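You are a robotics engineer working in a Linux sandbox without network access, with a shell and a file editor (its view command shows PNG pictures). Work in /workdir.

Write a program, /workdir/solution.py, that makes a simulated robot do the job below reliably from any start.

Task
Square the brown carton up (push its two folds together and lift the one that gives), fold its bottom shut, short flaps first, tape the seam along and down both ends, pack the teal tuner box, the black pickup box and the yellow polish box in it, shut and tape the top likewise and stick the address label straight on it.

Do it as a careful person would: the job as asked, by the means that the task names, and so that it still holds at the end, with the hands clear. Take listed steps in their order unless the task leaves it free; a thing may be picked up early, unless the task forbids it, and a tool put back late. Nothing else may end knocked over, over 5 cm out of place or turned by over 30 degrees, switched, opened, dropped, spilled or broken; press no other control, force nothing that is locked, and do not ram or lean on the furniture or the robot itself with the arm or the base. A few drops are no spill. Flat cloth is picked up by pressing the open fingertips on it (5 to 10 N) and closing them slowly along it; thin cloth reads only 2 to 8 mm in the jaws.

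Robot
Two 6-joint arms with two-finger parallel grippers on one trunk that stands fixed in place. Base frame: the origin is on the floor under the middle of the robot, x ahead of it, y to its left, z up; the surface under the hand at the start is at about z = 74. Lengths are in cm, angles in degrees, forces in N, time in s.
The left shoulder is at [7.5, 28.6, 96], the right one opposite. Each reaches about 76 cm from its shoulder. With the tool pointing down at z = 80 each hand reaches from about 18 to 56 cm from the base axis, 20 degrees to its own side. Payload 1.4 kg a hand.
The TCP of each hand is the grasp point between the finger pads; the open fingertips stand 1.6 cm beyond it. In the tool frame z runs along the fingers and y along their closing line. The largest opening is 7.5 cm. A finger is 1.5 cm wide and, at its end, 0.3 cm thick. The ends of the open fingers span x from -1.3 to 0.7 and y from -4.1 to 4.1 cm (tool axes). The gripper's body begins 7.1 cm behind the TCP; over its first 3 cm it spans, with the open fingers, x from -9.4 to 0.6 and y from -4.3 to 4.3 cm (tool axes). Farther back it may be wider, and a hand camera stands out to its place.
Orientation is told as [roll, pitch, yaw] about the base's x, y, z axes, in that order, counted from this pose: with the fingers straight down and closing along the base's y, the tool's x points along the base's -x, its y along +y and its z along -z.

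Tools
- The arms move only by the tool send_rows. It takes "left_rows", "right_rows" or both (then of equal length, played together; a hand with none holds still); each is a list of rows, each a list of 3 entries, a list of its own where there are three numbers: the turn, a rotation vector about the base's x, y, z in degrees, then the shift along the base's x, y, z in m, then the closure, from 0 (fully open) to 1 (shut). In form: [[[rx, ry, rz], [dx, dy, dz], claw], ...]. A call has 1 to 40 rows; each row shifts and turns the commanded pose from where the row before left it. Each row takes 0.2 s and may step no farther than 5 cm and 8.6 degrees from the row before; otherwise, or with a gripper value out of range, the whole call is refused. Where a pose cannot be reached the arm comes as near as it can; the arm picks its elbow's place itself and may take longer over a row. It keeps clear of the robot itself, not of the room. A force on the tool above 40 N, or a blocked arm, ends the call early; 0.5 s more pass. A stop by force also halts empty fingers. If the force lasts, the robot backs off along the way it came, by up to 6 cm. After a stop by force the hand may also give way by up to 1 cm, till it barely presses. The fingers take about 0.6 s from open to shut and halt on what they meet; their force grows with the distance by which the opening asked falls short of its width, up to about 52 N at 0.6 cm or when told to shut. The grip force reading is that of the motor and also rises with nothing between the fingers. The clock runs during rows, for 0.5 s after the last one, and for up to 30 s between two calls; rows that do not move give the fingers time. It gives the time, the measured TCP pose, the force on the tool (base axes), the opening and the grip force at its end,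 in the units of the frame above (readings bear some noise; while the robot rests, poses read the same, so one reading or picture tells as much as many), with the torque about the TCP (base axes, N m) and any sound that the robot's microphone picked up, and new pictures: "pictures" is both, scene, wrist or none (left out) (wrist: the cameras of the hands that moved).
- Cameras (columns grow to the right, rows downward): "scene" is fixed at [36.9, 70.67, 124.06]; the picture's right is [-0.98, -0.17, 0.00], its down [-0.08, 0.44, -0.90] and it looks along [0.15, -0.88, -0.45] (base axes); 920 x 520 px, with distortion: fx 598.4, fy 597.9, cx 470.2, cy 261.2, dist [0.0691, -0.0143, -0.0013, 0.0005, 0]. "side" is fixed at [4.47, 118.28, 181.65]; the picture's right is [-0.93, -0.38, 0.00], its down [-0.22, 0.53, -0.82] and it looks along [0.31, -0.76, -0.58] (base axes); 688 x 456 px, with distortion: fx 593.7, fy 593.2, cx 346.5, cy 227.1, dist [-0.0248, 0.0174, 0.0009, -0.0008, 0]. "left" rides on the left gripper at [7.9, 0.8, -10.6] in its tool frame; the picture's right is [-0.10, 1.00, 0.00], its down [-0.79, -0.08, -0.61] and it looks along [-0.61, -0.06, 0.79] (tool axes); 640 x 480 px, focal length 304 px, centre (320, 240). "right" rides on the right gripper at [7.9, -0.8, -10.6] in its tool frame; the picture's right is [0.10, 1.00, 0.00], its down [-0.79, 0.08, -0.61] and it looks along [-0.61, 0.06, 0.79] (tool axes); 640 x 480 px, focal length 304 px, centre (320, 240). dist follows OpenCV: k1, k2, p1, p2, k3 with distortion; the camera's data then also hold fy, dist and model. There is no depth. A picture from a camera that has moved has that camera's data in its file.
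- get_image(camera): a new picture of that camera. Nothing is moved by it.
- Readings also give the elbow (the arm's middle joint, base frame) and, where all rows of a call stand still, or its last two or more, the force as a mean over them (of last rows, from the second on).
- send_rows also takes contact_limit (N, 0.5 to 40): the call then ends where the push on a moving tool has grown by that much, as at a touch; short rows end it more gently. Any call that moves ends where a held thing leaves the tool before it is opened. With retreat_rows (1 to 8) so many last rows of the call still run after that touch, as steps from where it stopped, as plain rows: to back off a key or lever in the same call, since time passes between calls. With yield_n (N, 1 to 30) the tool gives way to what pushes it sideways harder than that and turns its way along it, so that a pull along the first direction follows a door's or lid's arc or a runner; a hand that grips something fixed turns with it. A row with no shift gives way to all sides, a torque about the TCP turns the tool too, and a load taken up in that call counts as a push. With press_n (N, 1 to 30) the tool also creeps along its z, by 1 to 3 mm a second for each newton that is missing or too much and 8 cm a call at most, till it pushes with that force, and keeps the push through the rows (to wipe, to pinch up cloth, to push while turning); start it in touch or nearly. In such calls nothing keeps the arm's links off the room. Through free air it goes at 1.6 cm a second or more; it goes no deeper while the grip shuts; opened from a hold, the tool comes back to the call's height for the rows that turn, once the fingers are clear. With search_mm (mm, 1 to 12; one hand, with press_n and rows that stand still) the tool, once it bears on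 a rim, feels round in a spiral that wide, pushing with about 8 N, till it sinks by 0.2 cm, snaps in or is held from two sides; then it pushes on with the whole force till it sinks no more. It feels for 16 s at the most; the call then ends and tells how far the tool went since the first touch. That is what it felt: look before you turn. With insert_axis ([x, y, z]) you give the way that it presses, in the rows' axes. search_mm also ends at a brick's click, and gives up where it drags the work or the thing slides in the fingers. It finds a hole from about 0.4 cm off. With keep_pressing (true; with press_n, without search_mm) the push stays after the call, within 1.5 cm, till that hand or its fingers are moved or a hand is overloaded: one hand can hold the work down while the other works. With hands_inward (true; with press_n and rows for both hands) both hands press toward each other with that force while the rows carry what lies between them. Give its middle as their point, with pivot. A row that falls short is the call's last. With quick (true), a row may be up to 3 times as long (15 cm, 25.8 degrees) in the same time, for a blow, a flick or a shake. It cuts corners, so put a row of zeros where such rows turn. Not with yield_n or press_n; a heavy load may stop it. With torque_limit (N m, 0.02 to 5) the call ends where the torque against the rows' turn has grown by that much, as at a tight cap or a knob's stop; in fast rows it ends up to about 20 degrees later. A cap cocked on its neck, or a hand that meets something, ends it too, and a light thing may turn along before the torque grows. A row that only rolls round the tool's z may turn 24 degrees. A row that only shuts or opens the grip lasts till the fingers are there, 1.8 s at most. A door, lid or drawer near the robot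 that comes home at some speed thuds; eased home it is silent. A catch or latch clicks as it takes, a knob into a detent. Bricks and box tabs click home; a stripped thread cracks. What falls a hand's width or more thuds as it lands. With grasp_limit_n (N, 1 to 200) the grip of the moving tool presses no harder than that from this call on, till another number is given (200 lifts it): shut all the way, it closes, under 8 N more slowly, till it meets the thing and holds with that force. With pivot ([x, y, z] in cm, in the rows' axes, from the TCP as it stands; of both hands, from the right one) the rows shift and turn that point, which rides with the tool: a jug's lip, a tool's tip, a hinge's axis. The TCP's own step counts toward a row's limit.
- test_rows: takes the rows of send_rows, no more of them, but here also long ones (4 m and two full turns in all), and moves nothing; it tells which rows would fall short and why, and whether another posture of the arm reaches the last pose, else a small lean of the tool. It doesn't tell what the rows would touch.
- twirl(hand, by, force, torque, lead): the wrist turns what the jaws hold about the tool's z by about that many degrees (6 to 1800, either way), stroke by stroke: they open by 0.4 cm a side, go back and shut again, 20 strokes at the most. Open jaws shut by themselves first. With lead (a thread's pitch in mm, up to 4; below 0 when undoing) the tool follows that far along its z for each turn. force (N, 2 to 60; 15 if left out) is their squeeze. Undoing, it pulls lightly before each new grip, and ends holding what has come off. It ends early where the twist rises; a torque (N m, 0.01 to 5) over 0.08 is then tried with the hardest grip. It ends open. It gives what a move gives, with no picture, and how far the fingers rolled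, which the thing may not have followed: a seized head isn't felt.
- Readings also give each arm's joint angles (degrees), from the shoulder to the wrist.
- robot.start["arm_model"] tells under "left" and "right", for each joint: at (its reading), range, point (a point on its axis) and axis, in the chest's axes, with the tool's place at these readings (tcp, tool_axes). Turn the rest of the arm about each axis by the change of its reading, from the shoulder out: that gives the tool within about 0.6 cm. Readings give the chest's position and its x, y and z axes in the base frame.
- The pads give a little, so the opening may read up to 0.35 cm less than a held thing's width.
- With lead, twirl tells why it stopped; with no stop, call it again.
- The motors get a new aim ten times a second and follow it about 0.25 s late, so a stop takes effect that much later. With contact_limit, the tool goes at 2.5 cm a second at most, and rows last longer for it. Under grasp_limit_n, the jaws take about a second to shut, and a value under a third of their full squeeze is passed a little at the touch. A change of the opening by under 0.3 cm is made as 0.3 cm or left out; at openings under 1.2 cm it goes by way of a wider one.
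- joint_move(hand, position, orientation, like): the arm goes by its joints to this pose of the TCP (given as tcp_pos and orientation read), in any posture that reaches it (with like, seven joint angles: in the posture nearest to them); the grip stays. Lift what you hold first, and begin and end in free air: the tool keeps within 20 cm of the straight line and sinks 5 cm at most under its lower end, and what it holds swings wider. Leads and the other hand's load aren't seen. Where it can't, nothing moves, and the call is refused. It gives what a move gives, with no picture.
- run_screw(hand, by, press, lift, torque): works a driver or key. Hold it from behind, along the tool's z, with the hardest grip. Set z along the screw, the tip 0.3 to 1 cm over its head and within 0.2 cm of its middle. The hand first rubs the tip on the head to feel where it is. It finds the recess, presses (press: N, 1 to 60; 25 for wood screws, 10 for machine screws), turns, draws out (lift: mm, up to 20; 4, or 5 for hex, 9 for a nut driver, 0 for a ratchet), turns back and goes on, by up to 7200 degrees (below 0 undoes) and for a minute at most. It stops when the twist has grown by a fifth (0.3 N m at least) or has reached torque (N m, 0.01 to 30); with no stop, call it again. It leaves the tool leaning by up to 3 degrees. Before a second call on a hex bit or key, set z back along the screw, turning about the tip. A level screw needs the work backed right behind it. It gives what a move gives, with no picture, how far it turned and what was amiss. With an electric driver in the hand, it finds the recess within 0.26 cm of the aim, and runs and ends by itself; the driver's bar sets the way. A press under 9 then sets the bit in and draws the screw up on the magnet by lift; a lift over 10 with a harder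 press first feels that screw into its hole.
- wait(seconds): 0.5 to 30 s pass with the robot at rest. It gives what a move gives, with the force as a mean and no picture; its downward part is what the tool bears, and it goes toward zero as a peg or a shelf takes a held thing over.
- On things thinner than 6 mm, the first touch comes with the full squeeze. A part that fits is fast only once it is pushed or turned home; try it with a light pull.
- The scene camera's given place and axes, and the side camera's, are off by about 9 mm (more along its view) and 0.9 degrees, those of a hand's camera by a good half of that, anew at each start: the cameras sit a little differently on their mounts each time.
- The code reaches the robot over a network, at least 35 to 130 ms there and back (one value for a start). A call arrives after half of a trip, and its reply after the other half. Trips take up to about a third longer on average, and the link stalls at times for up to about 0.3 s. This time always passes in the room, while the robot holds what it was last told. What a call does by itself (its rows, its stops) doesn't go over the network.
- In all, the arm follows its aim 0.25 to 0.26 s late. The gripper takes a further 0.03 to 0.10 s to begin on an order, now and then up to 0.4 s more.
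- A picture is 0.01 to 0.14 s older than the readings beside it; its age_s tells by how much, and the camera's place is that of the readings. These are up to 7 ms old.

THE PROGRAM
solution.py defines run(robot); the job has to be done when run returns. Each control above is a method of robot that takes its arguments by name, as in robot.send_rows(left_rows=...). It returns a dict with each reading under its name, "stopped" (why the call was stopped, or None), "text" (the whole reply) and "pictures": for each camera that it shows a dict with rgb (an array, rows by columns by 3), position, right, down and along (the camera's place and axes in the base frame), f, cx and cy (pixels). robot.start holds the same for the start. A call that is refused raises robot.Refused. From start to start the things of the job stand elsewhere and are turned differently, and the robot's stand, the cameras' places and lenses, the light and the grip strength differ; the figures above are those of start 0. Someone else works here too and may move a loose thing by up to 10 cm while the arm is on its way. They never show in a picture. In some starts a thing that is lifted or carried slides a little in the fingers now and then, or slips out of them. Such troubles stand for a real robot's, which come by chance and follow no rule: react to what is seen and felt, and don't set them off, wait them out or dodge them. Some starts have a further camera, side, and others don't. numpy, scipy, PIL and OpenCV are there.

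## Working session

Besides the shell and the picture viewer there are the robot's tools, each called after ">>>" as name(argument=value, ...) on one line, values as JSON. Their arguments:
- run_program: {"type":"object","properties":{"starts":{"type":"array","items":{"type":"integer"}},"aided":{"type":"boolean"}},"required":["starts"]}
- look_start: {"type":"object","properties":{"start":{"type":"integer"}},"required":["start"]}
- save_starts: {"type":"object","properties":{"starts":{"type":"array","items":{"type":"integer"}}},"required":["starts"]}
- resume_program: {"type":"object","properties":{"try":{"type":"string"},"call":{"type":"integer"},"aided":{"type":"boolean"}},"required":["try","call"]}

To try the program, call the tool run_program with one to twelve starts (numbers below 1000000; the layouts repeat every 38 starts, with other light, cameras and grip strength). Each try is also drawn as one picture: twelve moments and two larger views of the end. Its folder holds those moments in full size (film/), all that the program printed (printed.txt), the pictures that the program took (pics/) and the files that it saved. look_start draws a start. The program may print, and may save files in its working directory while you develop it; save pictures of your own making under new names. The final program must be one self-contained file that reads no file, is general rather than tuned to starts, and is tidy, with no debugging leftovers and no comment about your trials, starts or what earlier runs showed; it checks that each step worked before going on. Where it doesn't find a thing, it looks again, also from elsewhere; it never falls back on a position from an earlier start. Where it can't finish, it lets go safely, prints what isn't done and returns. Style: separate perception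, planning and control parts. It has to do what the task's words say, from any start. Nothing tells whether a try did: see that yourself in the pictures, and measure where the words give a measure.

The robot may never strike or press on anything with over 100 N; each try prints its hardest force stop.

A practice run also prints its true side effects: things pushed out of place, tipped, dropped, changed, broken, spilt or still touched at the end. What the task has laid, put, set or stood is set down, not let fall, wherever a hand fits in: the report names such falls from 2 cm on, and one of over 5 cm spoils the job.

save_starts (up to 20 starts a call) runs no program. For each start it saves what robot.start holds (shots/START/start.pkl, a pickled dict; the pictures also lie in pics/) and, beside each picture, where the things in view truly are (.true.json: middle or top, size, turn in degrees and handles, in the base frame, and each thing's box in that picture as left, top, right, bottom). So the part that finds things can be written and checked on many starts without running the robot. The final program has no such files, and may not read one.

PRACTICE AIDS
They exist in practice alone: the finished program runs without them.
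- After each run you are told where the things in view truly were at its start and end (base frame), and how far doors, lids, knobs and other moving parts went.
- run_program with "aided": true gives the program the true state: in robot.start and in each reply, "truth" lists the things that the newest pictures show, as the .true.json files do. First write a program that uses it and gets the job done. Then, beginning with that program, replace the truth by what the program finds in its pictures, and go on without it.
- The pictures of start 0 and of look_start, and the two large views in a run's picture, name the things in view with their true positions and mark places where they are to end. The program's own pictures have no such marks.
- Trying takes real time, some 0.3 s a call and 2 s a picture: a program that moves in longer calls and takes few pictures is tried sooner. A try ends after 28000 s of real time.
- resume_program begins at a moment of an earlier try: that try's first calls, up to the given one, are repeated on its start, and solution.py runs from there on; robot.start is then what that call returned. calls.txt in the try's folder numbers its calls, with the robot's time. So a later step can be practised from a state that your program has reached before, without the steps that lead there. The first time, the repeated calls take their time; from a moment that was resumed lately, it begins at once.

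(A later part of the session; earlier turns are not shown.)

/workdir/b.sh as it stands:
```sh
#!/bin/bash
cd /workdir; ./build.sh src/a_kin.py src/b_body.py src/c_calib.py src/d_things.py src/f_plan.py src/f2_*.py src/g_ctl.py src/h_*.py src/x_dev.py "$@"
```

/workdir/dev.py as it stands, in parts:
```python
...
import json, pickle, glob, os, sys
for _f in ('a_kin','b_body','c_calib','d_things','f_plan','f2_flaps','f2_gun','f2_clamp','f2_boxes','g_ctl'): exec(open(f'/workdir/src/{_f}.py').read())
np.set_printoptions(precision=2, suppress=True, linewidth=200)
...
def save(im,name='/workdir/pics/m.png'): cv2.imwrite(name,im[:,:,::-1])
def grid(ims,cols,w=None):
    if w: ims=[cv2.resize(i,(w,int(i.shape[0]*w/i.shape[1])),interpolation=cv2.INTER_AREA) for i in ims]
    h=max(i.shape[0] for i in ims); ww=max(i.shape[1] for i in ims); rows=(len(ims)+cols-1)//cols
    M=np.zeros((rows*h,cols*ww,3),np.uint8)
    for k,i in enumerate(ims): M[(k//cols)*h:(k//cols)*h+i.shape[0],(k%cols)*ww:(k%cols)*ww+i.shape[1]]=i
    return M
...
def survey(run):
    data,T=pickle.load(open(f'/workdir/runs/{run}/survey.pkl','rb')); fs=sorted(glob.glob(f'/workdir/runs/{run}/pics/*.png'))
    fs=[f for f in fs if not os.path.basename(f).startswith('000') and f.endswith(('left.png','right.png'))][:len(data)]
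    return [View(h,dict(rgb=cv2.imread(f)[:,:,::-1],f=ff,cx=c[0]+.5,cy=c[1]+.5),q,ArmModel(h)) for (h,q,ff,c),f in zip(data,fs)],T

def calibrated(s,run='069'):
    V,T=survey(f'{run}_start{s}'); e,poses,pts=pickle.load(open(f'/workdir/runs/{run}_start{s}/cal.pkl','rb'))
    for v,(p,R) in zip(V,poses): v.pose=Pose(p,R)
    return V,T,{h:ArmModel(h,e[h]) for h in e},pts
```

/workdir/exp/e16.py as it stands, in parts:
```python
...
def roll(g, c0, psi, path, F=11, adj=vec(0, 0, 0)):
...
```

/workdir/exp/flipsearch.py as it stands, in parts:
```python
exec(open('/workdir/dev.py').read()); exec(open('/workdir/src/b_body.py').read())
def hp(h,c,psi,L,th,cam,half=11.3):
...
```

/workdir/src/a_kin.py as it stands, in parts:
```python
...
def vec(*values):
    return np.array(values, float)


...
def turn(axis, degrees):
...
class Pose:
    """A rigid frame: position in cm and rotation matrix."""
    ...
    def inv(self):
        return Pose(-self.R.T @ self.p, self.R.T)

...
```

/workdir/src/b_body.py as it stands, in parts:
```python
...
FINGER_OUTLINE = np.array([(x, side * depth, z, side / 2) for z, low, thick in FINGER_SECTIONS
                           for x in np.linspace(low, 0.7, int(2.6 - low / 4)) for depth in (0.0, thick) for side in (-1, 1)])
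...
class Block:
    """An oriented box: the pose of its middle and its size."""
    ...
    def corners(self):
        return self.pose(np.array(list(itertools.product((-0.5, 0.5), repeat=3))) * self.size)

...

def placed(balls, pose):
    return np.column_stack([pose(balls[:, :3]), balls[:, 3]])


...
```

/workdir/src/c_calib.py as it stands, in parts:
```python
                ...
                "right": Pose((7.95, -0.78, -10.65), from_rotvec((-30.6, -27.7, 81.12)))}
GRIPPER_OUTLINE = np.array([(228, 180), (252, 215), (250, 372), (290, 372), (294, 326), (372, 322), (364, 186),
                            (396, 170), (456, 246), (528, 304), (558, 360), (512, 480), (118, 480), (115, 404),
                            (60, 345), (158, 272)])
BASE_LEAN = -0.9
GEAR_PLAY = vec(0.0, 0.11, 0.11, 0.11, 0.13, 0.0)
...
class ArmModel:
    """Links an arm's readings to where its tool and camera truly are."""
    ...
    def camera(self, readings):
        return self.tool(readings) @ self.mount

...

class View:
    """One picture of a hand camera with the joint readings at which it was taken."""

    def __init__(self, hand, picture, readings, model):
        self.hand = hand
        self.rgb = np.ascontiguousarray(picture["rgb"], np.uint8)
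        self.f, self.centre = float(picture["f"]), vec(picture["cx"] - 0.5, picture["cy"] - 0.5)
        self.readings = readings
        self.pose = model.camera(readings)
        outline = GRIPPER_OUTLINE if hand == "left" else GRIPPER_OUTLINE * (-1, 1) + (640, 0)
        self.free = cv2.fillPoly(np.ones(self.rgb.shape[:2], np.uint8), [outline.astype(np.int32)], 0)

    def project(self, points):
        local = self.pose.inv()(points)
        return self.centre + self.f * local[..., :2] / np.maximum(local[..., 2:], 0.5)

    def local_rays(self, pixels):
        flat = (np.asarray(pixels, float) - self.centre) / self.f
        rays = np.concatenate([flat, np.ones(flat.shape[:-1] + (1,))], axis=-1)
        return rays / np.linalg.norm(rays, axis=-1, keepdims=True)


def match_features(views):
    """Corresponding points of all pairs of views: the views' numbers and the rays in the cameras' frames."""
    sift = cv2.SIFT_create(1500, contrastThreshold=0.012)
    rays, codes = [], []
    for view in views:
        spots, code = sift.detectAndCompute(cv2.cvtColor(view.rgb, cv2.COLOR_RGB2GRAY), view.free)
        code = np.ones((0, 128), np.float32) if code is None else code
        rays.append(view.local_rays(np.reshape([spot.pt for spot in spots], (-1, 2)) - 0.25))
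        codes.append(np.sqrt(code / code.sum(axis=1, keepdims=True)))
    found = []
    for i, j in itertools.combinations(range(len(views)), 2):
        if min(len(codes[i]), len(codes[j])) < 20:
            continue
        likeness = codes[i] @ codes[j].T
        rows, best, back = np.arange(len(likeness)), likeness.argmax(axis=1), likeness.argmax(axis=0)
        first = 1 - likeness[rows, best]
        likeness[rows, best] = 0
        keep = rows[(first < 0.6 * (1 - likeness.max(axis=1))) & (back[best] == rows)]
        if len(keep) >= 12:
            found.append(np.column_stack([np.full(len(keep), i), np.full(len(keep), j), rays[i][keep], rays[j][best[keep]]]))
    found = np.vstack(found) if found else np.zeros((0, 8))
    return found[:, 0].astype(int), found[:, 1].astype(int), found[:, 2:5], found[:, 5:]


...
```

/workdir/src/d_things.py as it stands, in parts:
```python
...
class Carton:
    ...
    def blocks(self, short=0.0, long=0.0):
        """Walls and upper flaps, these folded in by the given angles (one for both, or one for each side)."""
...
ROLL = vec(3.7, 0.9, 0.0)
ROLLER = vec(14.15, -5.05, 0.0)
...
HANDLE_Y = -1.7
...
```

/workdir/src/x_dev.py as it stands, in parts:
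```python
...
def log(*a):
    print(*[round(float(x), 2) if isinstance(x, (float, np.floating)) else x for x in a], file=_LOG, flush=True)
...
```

View /workdir/pics/m.png

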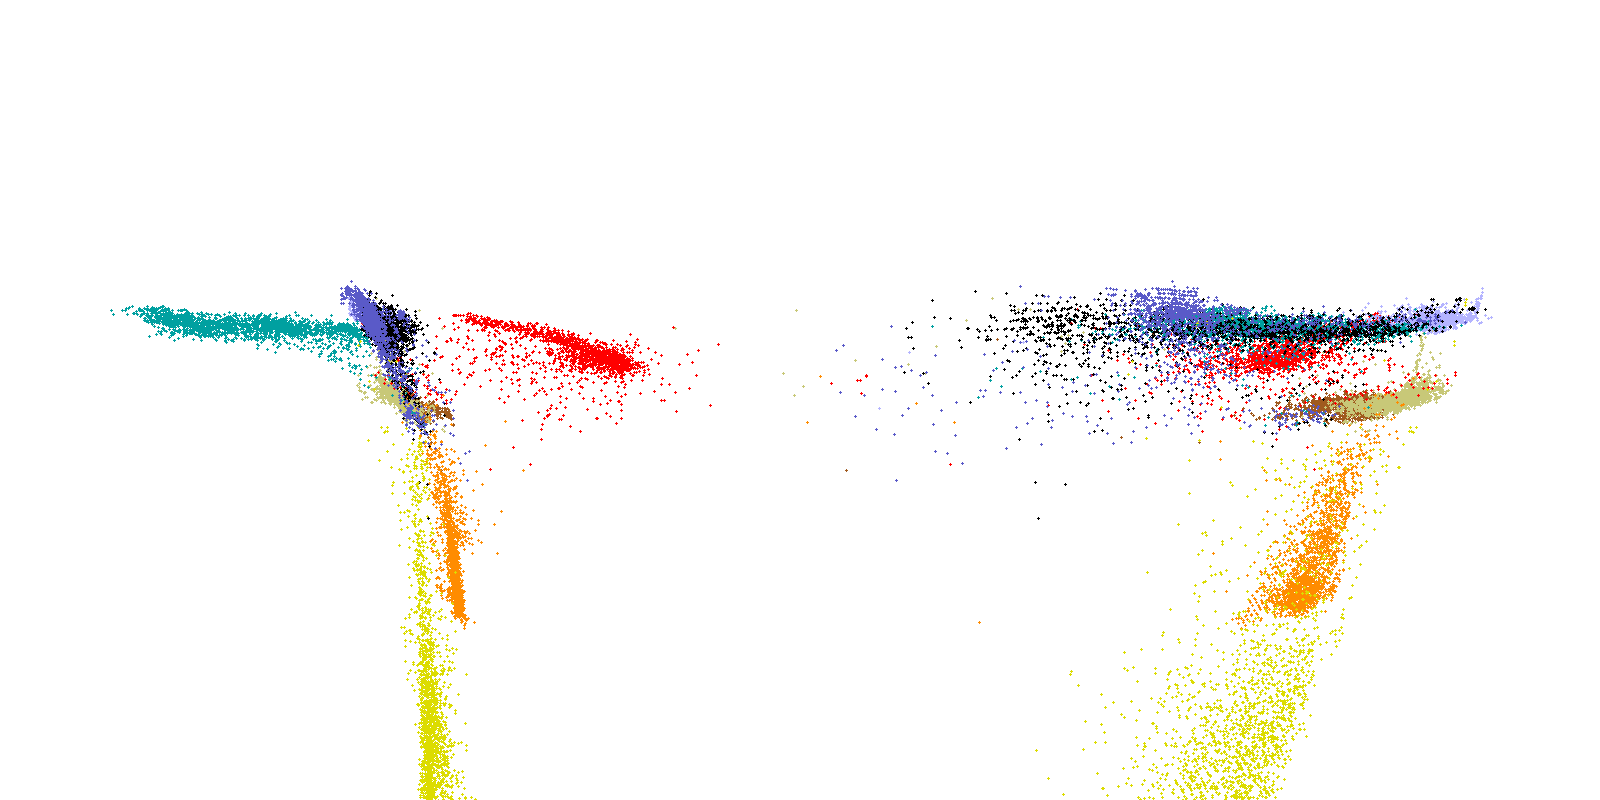

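```bash
cd /workdir && python - <<'E'
p='src/c_calib.py'; s=open(p).read()
i=s.index("GRIPPER_OUTLINE = "); j=s.index("BASE_LEAN =")
s=s[:i]+s[j:]
i=s.index("class View:"); j=s.index("def match_features")
s=s[:i]+s[j:]
open(p,'w').write(s)
E
cat > src/c_view.py <<'E'


# ---------------------------------------------------------------- perception: pictures

TINTS = {"card": ((0.14, 0.62), (-0.85, -0.22), (2.5, 9)), "tape": ((0.3, 1.0), (-9, -0.8), (2.5, 9)),
         "red": ((0.55, 9), (-0.5, 9), (2.5, 9)), "teal": ((-9, -0.12), (-0.3, 0.3), (2.5, 9)),
         "yellow": ((0.05, 0.5), (-9, -0.85), (3, 9)), "dark": ((-0.12, 0.24), (-0.24, 0.3), (0, 4.9)),
         "white": ((-0.12, 0.17), (-0.25, 0.2), (4.75, 9))}
EDGE_TURNS = 8
EDGE_FLOOR = (0.15, 0.25, 0.35)


class View:
    """One picture of a hand camera, with the joint readings and the opening of the jaws at which it was taken."""

    def __init__(self, hand, picture, readings, gap, model):
        self.hand, self.readings = hand, readings
        self.rgb = np.ascontiguousarray(picture["rgb"], np.uint8)
        self.f, self.centre = float(picture["f"]), vec(picture["cx"] - 0.5, picture["cy"] - 0.5)
        self.free = np.ones(self.rgb.shape[:2], np.uint8)
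        self.pose = model.mount
        fingers = FINGER_OUTLINE[:, :3] + np.outer(FINGER_OUTLINE[:, 3], Y * gap)
        for part in (fingers[FINGER_OUTLINE[:, 3] > 0], fingers[FINGER_OUTLINE[:, 3] < 0], CARRIAGE.corners()):
            cv2.fillPoly(self.free, [cv2.convexHull(self.project(part).astype(np.int32))], 0)
        self.free = cv2.erode(self.free, np.ones((17, 17), np.uint8))
        self.pose = model.camera(readings)
        self.maps = {}

    def hide(self, balls):
        """Masks what balls cover."""
        local = self.pose.inv()(balls[:, :3])
        for pixel, place, radius in zip(self.project(balls[:, :3]), local, balls[:, 3]):
            if place[2] > max(radius + 1, np.linalg.norm(place) / 2):
                cv2.circle(self.free, tuple(map(int, pixel)), int(self.f * radius / place[2]), 0, -1)

    def project(self, points):
        return self.pixels(self.pose.inv()(points))

    def pixels(self, local):
        return self.centre + self.f * local[..., :2] / np.maximum(local[..., 2:], 0.5)

    def local_rays(self, pixels):
        flat = (np.asarray(pixels, float) - self.centre) / self.f
        rays = np.concatenate([flat, np.ones(flat.shape[:-1] + (1,))], axis=-1)
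        return rays / np.linalg.norm(rays, axis=-1, keepdims=True)

    def read(self, layers, layer, pixels):
        """Values of a stack of maps, of any resolution, at pixels of the picture."""
        height, width = layers.shape[1:]
        cells = ((pixels + 0.5) * (width / self.free.shape[1])).astype(np.int32)
        return layers[layer, np.clip(cells[..., 1], 0, height - 1), np.clip(cells[..., 0], 0, width - 1)]

    def sees(self, points):
        return self.read(self.packed("free", lambda: [self.free.astype(np.float32)]), 0, self.project(points)) > 0

    def packed(self, key, make):
        """A stack of maps from -100 to 100, zero on the rim and where the robot is in the way."""
        if key not in self.maps:
            layers = np.array([np.rint(100 * layer).astype(np.int8) for layer in make()])
            free = cv2.resize(self.free * 255, layers.shape[:0:-1], interpolation=cv2.INTER_AREA) > 200
            free[[0, -1]] = free[:, [0, -1]] = False
            self.maps[key] = layers * free
        return self.maps[key]

    def chroma(self, rgb):
        """Logarithms of red and of blue over green, and of the brightness."""
        red, green, blue = cv2.split(np.log(rgb.astype(np.float32) + 6))
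        return red - green, blue - green, (red + green + blue) / 3

    def tints(self):
        """For each tint, how well the pixels have it."""
        def make():
            channels = self.chroma(cv2.pyrDown(self.rgb))
            for ranges in TINTS.values():
                inside = [np.minimum(value - low, high - value) / soft for value, (low, high), soft in zip(channels, ranges, (0.04, 0.05, 0.15))]
                yield np.clip(np.min(inside, axis=0), -1, 1)

        return self.packed("tints", make)

    def edges(self, level):
        """For each direction across an edge, how well the pixels lie on one; higher levels forgive more."""
        def sharp():
            channels = [cv2.GaussianBlur(c, (0, 0), blur) * gain for c, blur, gain in
                        zip(self.chroma(cv2.add(self.rgb, (12, 12, 12, 0))), (1.4, 1.4, 0.9), (1.0, 0.8, 1.0))]
            slopes = [(cv2.Sobel(c, -1, 1, 0, scale=1 / 8), cv2.Sobel(c, -1, 0, 1, scale=1 / 8)) for c in channels]
            xx, xy, yy = (cv2.GaussianBlur(sum(s[i] * s[j] for s in slopes), (0, 0), 0.7) for i, j in ((0, 0), (0, 1), (1, 1)))
            size = np.sqrt(xx + yy)
            height = (size / (cv2.dilate(size, np.ones((5, 5), np.uint8)) + 0.008)) ** 2 / (xx + yy + 1e-9)
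            for angle in 2 * np.pi * np.arange(EDGE_TURNS) / EDGE_TURNS:
                yield height * np.maximum((xx - yy) * math.cos(angle) + 2 * xy * math.sin(angle), 0) - EDGE_FLOOR[0]

        def widened():
            for layer in self.edges(level - 1):
                wide = cv2.dilate(layer.astype(np.float32) / 100, np.ones((3, 3), np.uint8))
                yield cv2.pyrDown(wide) + EDGE_FLOOR[level - 1] - EDGE_FLOOR[level]

        return self.packed(level, widened if level else sharp)
E
cat > src/e_fit.py <<'E'


# ---------------------------------------------------------------- perception: fitting shapes to pictures

class Shape:
    """What a thing looks like: solid blocks, points on its edges with their directions, and points of known tints."""

    def __init__(self):
        self.blocks = []
        self.rims, self.runs, self.spots, self.tints = np.zeros((0, 3)), np.zeros((0, 3)), np.zeros((0, 3)), np.zeros(0, int)

    def curve(self, points):
        points = np.asarray(points, float)
        self.rims, self.runs = np.vstack([self.rims, (points[1:] + points[:-1]) / 2]), np.vstack([self.runs, np.diff(points, axis=0)])
        return self

    def paint(self, points, tint):
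        if tint:
            self.spots, self.tints = np.vstack([self.spots, points]), np.append(self.tints, [list(TINTS).index(tint)] * len(points))
        return self

    def solid(self, block, tint, spacing=1.0):
        """Adds a block, its edges and the tint of its faces."""
        self.blocks.append(block)
        for axis in range(3):
            along, first, second = np.roll(np.diag(block.size / 2), -axis, axis=0)
            count = int(block.size[axis] / spacing + 0.5)
            for a, b in itertools.product((1, -1), repeat=2) if count else ():
                self.curve(block.pose(np.outer(np.linspace(-1, 1, count + 1), along) + a * first + b * second))
            counts = [int(2 * np.linalg.norm(half) / (2 * spacing) + 0.5) for half in (first, second)]
            face = [a * first + b * second for a, b in itertools.product(*[(np.arange(n) * 2 + 1 - n) / max(n, 1) for n in counts])]
            for side in (1, -1) if face else ():
                self.paint(block.pose(np.array(face) + side * along), tint)
        return self

    def shown(self, view, pose, screens=()):
        """Which of the edge points and of the tinted points neither the thing itself nor other blocks hide from a camera."""
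        points, eye = np.vstack([self.rims, self.spots]), pose.inv()(view.pose.p)
        hidden = np.zeros(len(points), bool)
        for block in self.blocks + [Block(pose.inv() @ screen.pose, screen.size) for screen in screens]:
            hidden |= block.crossed(points, eye)
        return ~hidden[:len(self.rims)], ~hidden[len(self.rims):]


class Fit:
    """Moves a shape in the plane of its x and y axes till it agrees best with some views."""

    def __init__(self, shape, views, screens=()):
        self.shape, self.views, self.screens = shape, views, screens

    def votes(self, view, pose, moves, level):
        """What a view holds at the edge points and at the tinted points, for each move (x, y, turn) from a pose."""
        rims, spots = self.shape.shown(view, pose, self.screens)
        points = np.vstack([self.shape.rims[rims], self.shape.spots[spots]]).astype(np.float32)
        seen = view.pose.inv() @ pose
        run = view.pixels(seen(self.shape.rims[rims] + self.shape.runs[rims] / 10)) - view.pixels(seen(self.shape.rims[rims]))
        across = np.rint(np.arctan2(run[:, 0], -run[:, 1]) / np.pi * EDGE_TURNS).astype(int) % EDGE_TURNS
        turns, which = np.unique(moves[:, 2], return_inverse=True)
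        turned = np.array([points @ (seen.R @ turn(Z, angle)).T for angle in turns], np.float32)
        pixels = view.pixels(turned[which] + (moves[:, :2] @ seen.R.T[:2] + seen.p).astype(np.float32)[:, None])
        return (view.read(view.edges(level), across, pixels[:, :len(across)]),
                view.read(view.tints(), self.shape.tints[spots], pixels[:, len(across):]))

    def scores(self, pose, moves=np.zeros((1, 3)), level=0):
        votes = [self.votes(view, pose, moves, level) for view in self.views]
        return sum(edges.sum(axis=1) + 0.5 * tints.sum(axis=1) for edges, tints in votes) / 100

    def best_move(self, pose, shifts, turns, level):
        moves = np.array(list(itertools.product(shifts, shifts, turns)), float)
        scores = self.scores(pose, moves, level)
        x, y, angle = moves[scores.argmax()]
        return scores.max(), pose @ Pose((x, y, 0), turn(Z, angle))

    def polish(self, pose, stages=((1, 0.45), (0, 0.2), (0, 0.08))):
        lever = np.linalg.norm(self.shape.rims[:, :2], axis=1).mean()
        for level, step in stages:
            steps = np.array((0, -1, 1, -2, 2)) * step
            score, pose = self.best_move(pose, steps, np.degrees(steps / lever), level)
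        return score, pose

    def search(self, guess, reach, swing):
        """The best pose within some cm and degrees of a guess."""
        lever = np.linalg.norm(self.shape.rims[:, :2], axis=1).mean()
        turns = np.linspace(-swing, swing, 2 * math.ceil(math.radians(swing) * lever / 0.9) + 1)
        shifts = np.arange(-math.ceil(reach), math.ceil(reach) + 1)
        rough = sorted((self.best_move(guess @ Pose(R=turn(Z, angle)), shifts, [0], 2) for angle in turns), key=lambda item: -item[0])
        return max((self.polish(pose) for _, pose in rough[:4]), key=lambda item: item[0])[1]

    def agreement(self, pose):
        """How well the edges and the tints are borne out, from -1 to 1 each."""
        votes = [self.votes(view, pose, np.zeros((1, 3)), 0) for view in self.views]
        return [float(part.sum()) / 100 / (np.count_nonzero(part) + 10) for part in map(np.hstack, zip(*votes))]


def best_views(shape, pose, views, count):
    """Those views that show most of a shape, and from near."""
    def worth(view):
        return view.sees(pose(shape.rims)).sum() / max(np.linalg.norm(view.pose.p - pose.p), 25) ** 0.7

    return sorted(views, key=worth, reverse=True)[:count]
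E
python - <<'E'
p='/workdir/src/b_body.py'; s=open(p).read()
s=s.replace('''def placed(balls''','''    def crossed(self, points, eye):
        """Whether the block lies between points and an eye."""
        start, half = (points - self.pose.p) @ self.pose.R, np.maximum(self.size / 2 - 0.03, 0.005)
        way = (eye - self.pose.p) @ self.pose.R - start + 1e-9
        near, far = (-np.sign(way) * half - start) / way, (np.sign(way) * half - start) / way
        return np.maximum(near.max(axis=1), 0) < np.minimum(far.min(axis=1), 1)


CARRIAGE = Block(Pose((-4.4, 0, -8.3)), (10, 9.4, 3.4))


def placed(balls''').replace("0)\n\n\n    def crossed","0)\n\n    def crossed")
open(p,'w').write(s)
p='/workdir/dev.py'; s=open(p).read()
s=s.replace("'c_calib','d_things',","'c_calib','c_view','d_things','e_fit','e_things',").replace("q,ArmModel(h)) for","q,7.5,ArmModel(h)) for")
s+='''
def overlay(v,shape,pose,zoom=None,size=400,screens=()):
    r,sp=shape.shown(v,pose,screens); P=v.project(pose(shape.rims[r])); ok=v.sees(pose(shape.rims[r]))
    Q=P[ok] if ok.sum()>3 else P; c=np.clip((Q.min(0)+Q.max(0))/2,0,(640,480)); half=min(320,(Q.max(0)-Q.min(0)).max()/2+12); k=size/2/half
    im=np.where(v.free[...,None]>0,v.rgb,v.rgb//2+np.uint8([0,0,90]))
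    im=cv2.warpAffine(im,np.array([[k,0,size/2-k*c[0]],[0,k,size/2-k*c[1]]]),(size,size),flags=cv2.INTER_CUBIC)
    for p in (P-c)*k+size/2: cv2.circle(im,tuple(np.rint(np.clip(p,-999,9999)*4).astype(int).tolist()),4,(0,255,0),-1,cv2.LINE_AA,2)
    return im
'''
open(p,'w').write(s)
E
cat > src/e_things.py <<'E'
E
sed -i 's#src/c_calib.py src/d_things.py#src/c_calib.py src/c_view.py src/d_things.py src/e_fit.py src/e_things.py#' b.sh
cat > /tmp/v1.py <<'E'
exec(open('/workdir/dev.py').read())
V,T,mo,pts=calibrated(28); g=T['red tape gun']; G=Pose(g['centre'],turn(Z,g['yaw']))
S=Shape().solid(Block(Pose((-9.3,HANDLE_Y,0)),(12.1,2.1,3.6)),'red')
for r,z in ((5.4,2.4),(5.4,-2.4),(3.6,2.9)): S.curve([ROLL+turn(Z,a)@X*r+Z*z for a in range(0,361,12)])
S.curve([ROLLER+turn(Z,a)@X*1.2+Z*2.9 for a in range(0,361,30)])
ims=[overlay(v,S,G,size=530) for v in best_views(S,G,V,5)]
v=V[0]; ims.append(cv2.resize(np.where(v.free[...,None]>0,v.rgb,v.rgb//2+np.uint8([0,0,90])),(530,400)))
save(grid(ims,3))
E
python /tmp/v1.py
```

```text
(no output)
```

View /workdir/pics/m.png

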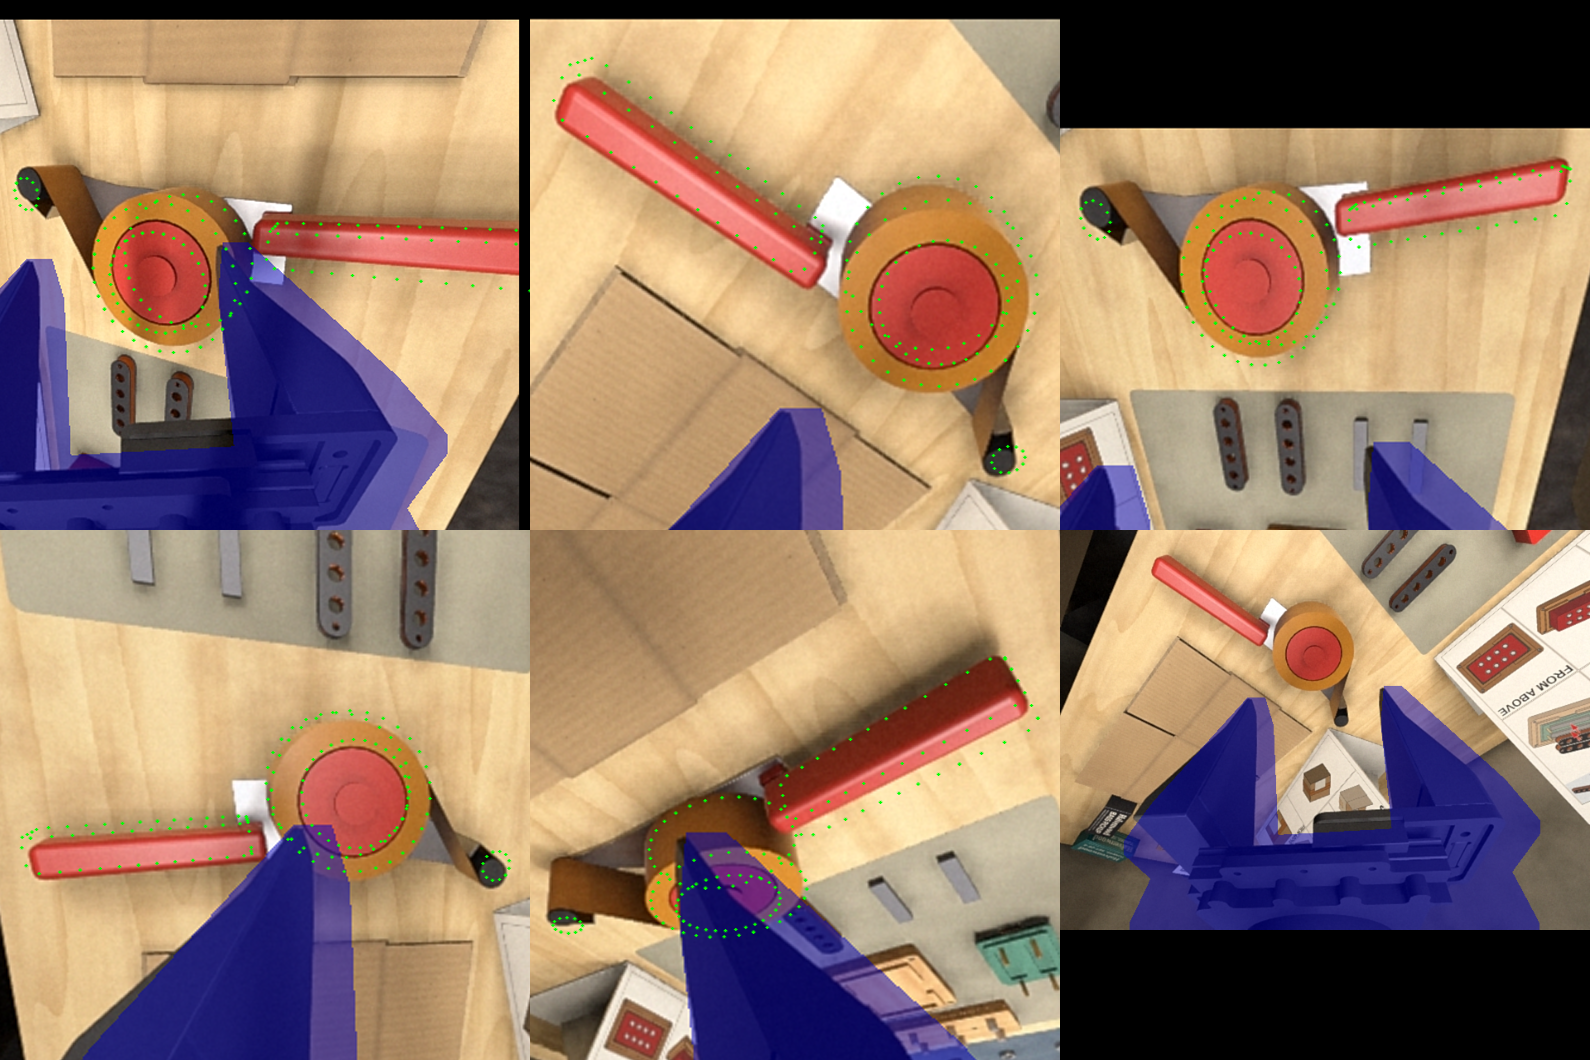

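```bash
cd /workdir && ls && ls src exp && wc -l src/*.py && cat b.sh
```

```text
__pycache__
b.sh
build.sh
crop.py
dev.py
exp
l.sh
last.sh
lg.sh
log.txt
lt.sh
mock.py
mont.py
pics
runs
shots
solution.py
src
start0
tools_summary.py
exp:
ctl0.py
e1.py
e10.py
e11.py
e12.py
e13.py
e14.py
e15.py
e16.py
e17.py
e18.py
e2.py
e20.py
e21.py
e22.py
e23.py
e24.py
e25.py
e26.py
e27.py
e28.py
e29.py
e3.py
e30.py
e31.py
e32.py
e33.py
e34.py
e35.py
e36.py
e37.py
e38.py
e4.py
e5.py
e6.py
e7.py
e8.py
e9.py
flipsearch.py
gunsearch.py
lib1.py
lib2.py
lib3.py
lib4.py
lib5.py

src:
a_kin.py
b_body.py
c_calib.py
c_view.py
d_things.py
e_fit.py
e_things.py
f2_boxes.py
f2_clamp.py
f2_flaps.py
f2_gun.py
f_plan.py
g_ctl.py
h_job.py
x_dev.py
  158 src/a_kin.py
   82 src/b_body.py
  180 src/c_calib.py
   97 src/c_view.py
   60 src/d_things.py
  100 src/e_fit.py
    0 src/e_things.py
   84 src/f2_boxes.py
   49 src/f2_clamp.py
   95 src/f2_flaps.py
   64 src/f2_gun.py
  150 src/f_plan.py
  164 src/g_ctl.py
  167 src/h_job.py
  110 src/x_dev.py
 1560 total
#!/bin/bash
cd /workdir; ./build.sh src/a_kin.py src/b_body.py src/c_calib.py src/c_view.py src/d_things.py src/e_fit.py src/e_things.py src/f_plan.py src/f2_*.py src/g_ctl.py src/h_*.py src/x_dev.py "$@"
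```

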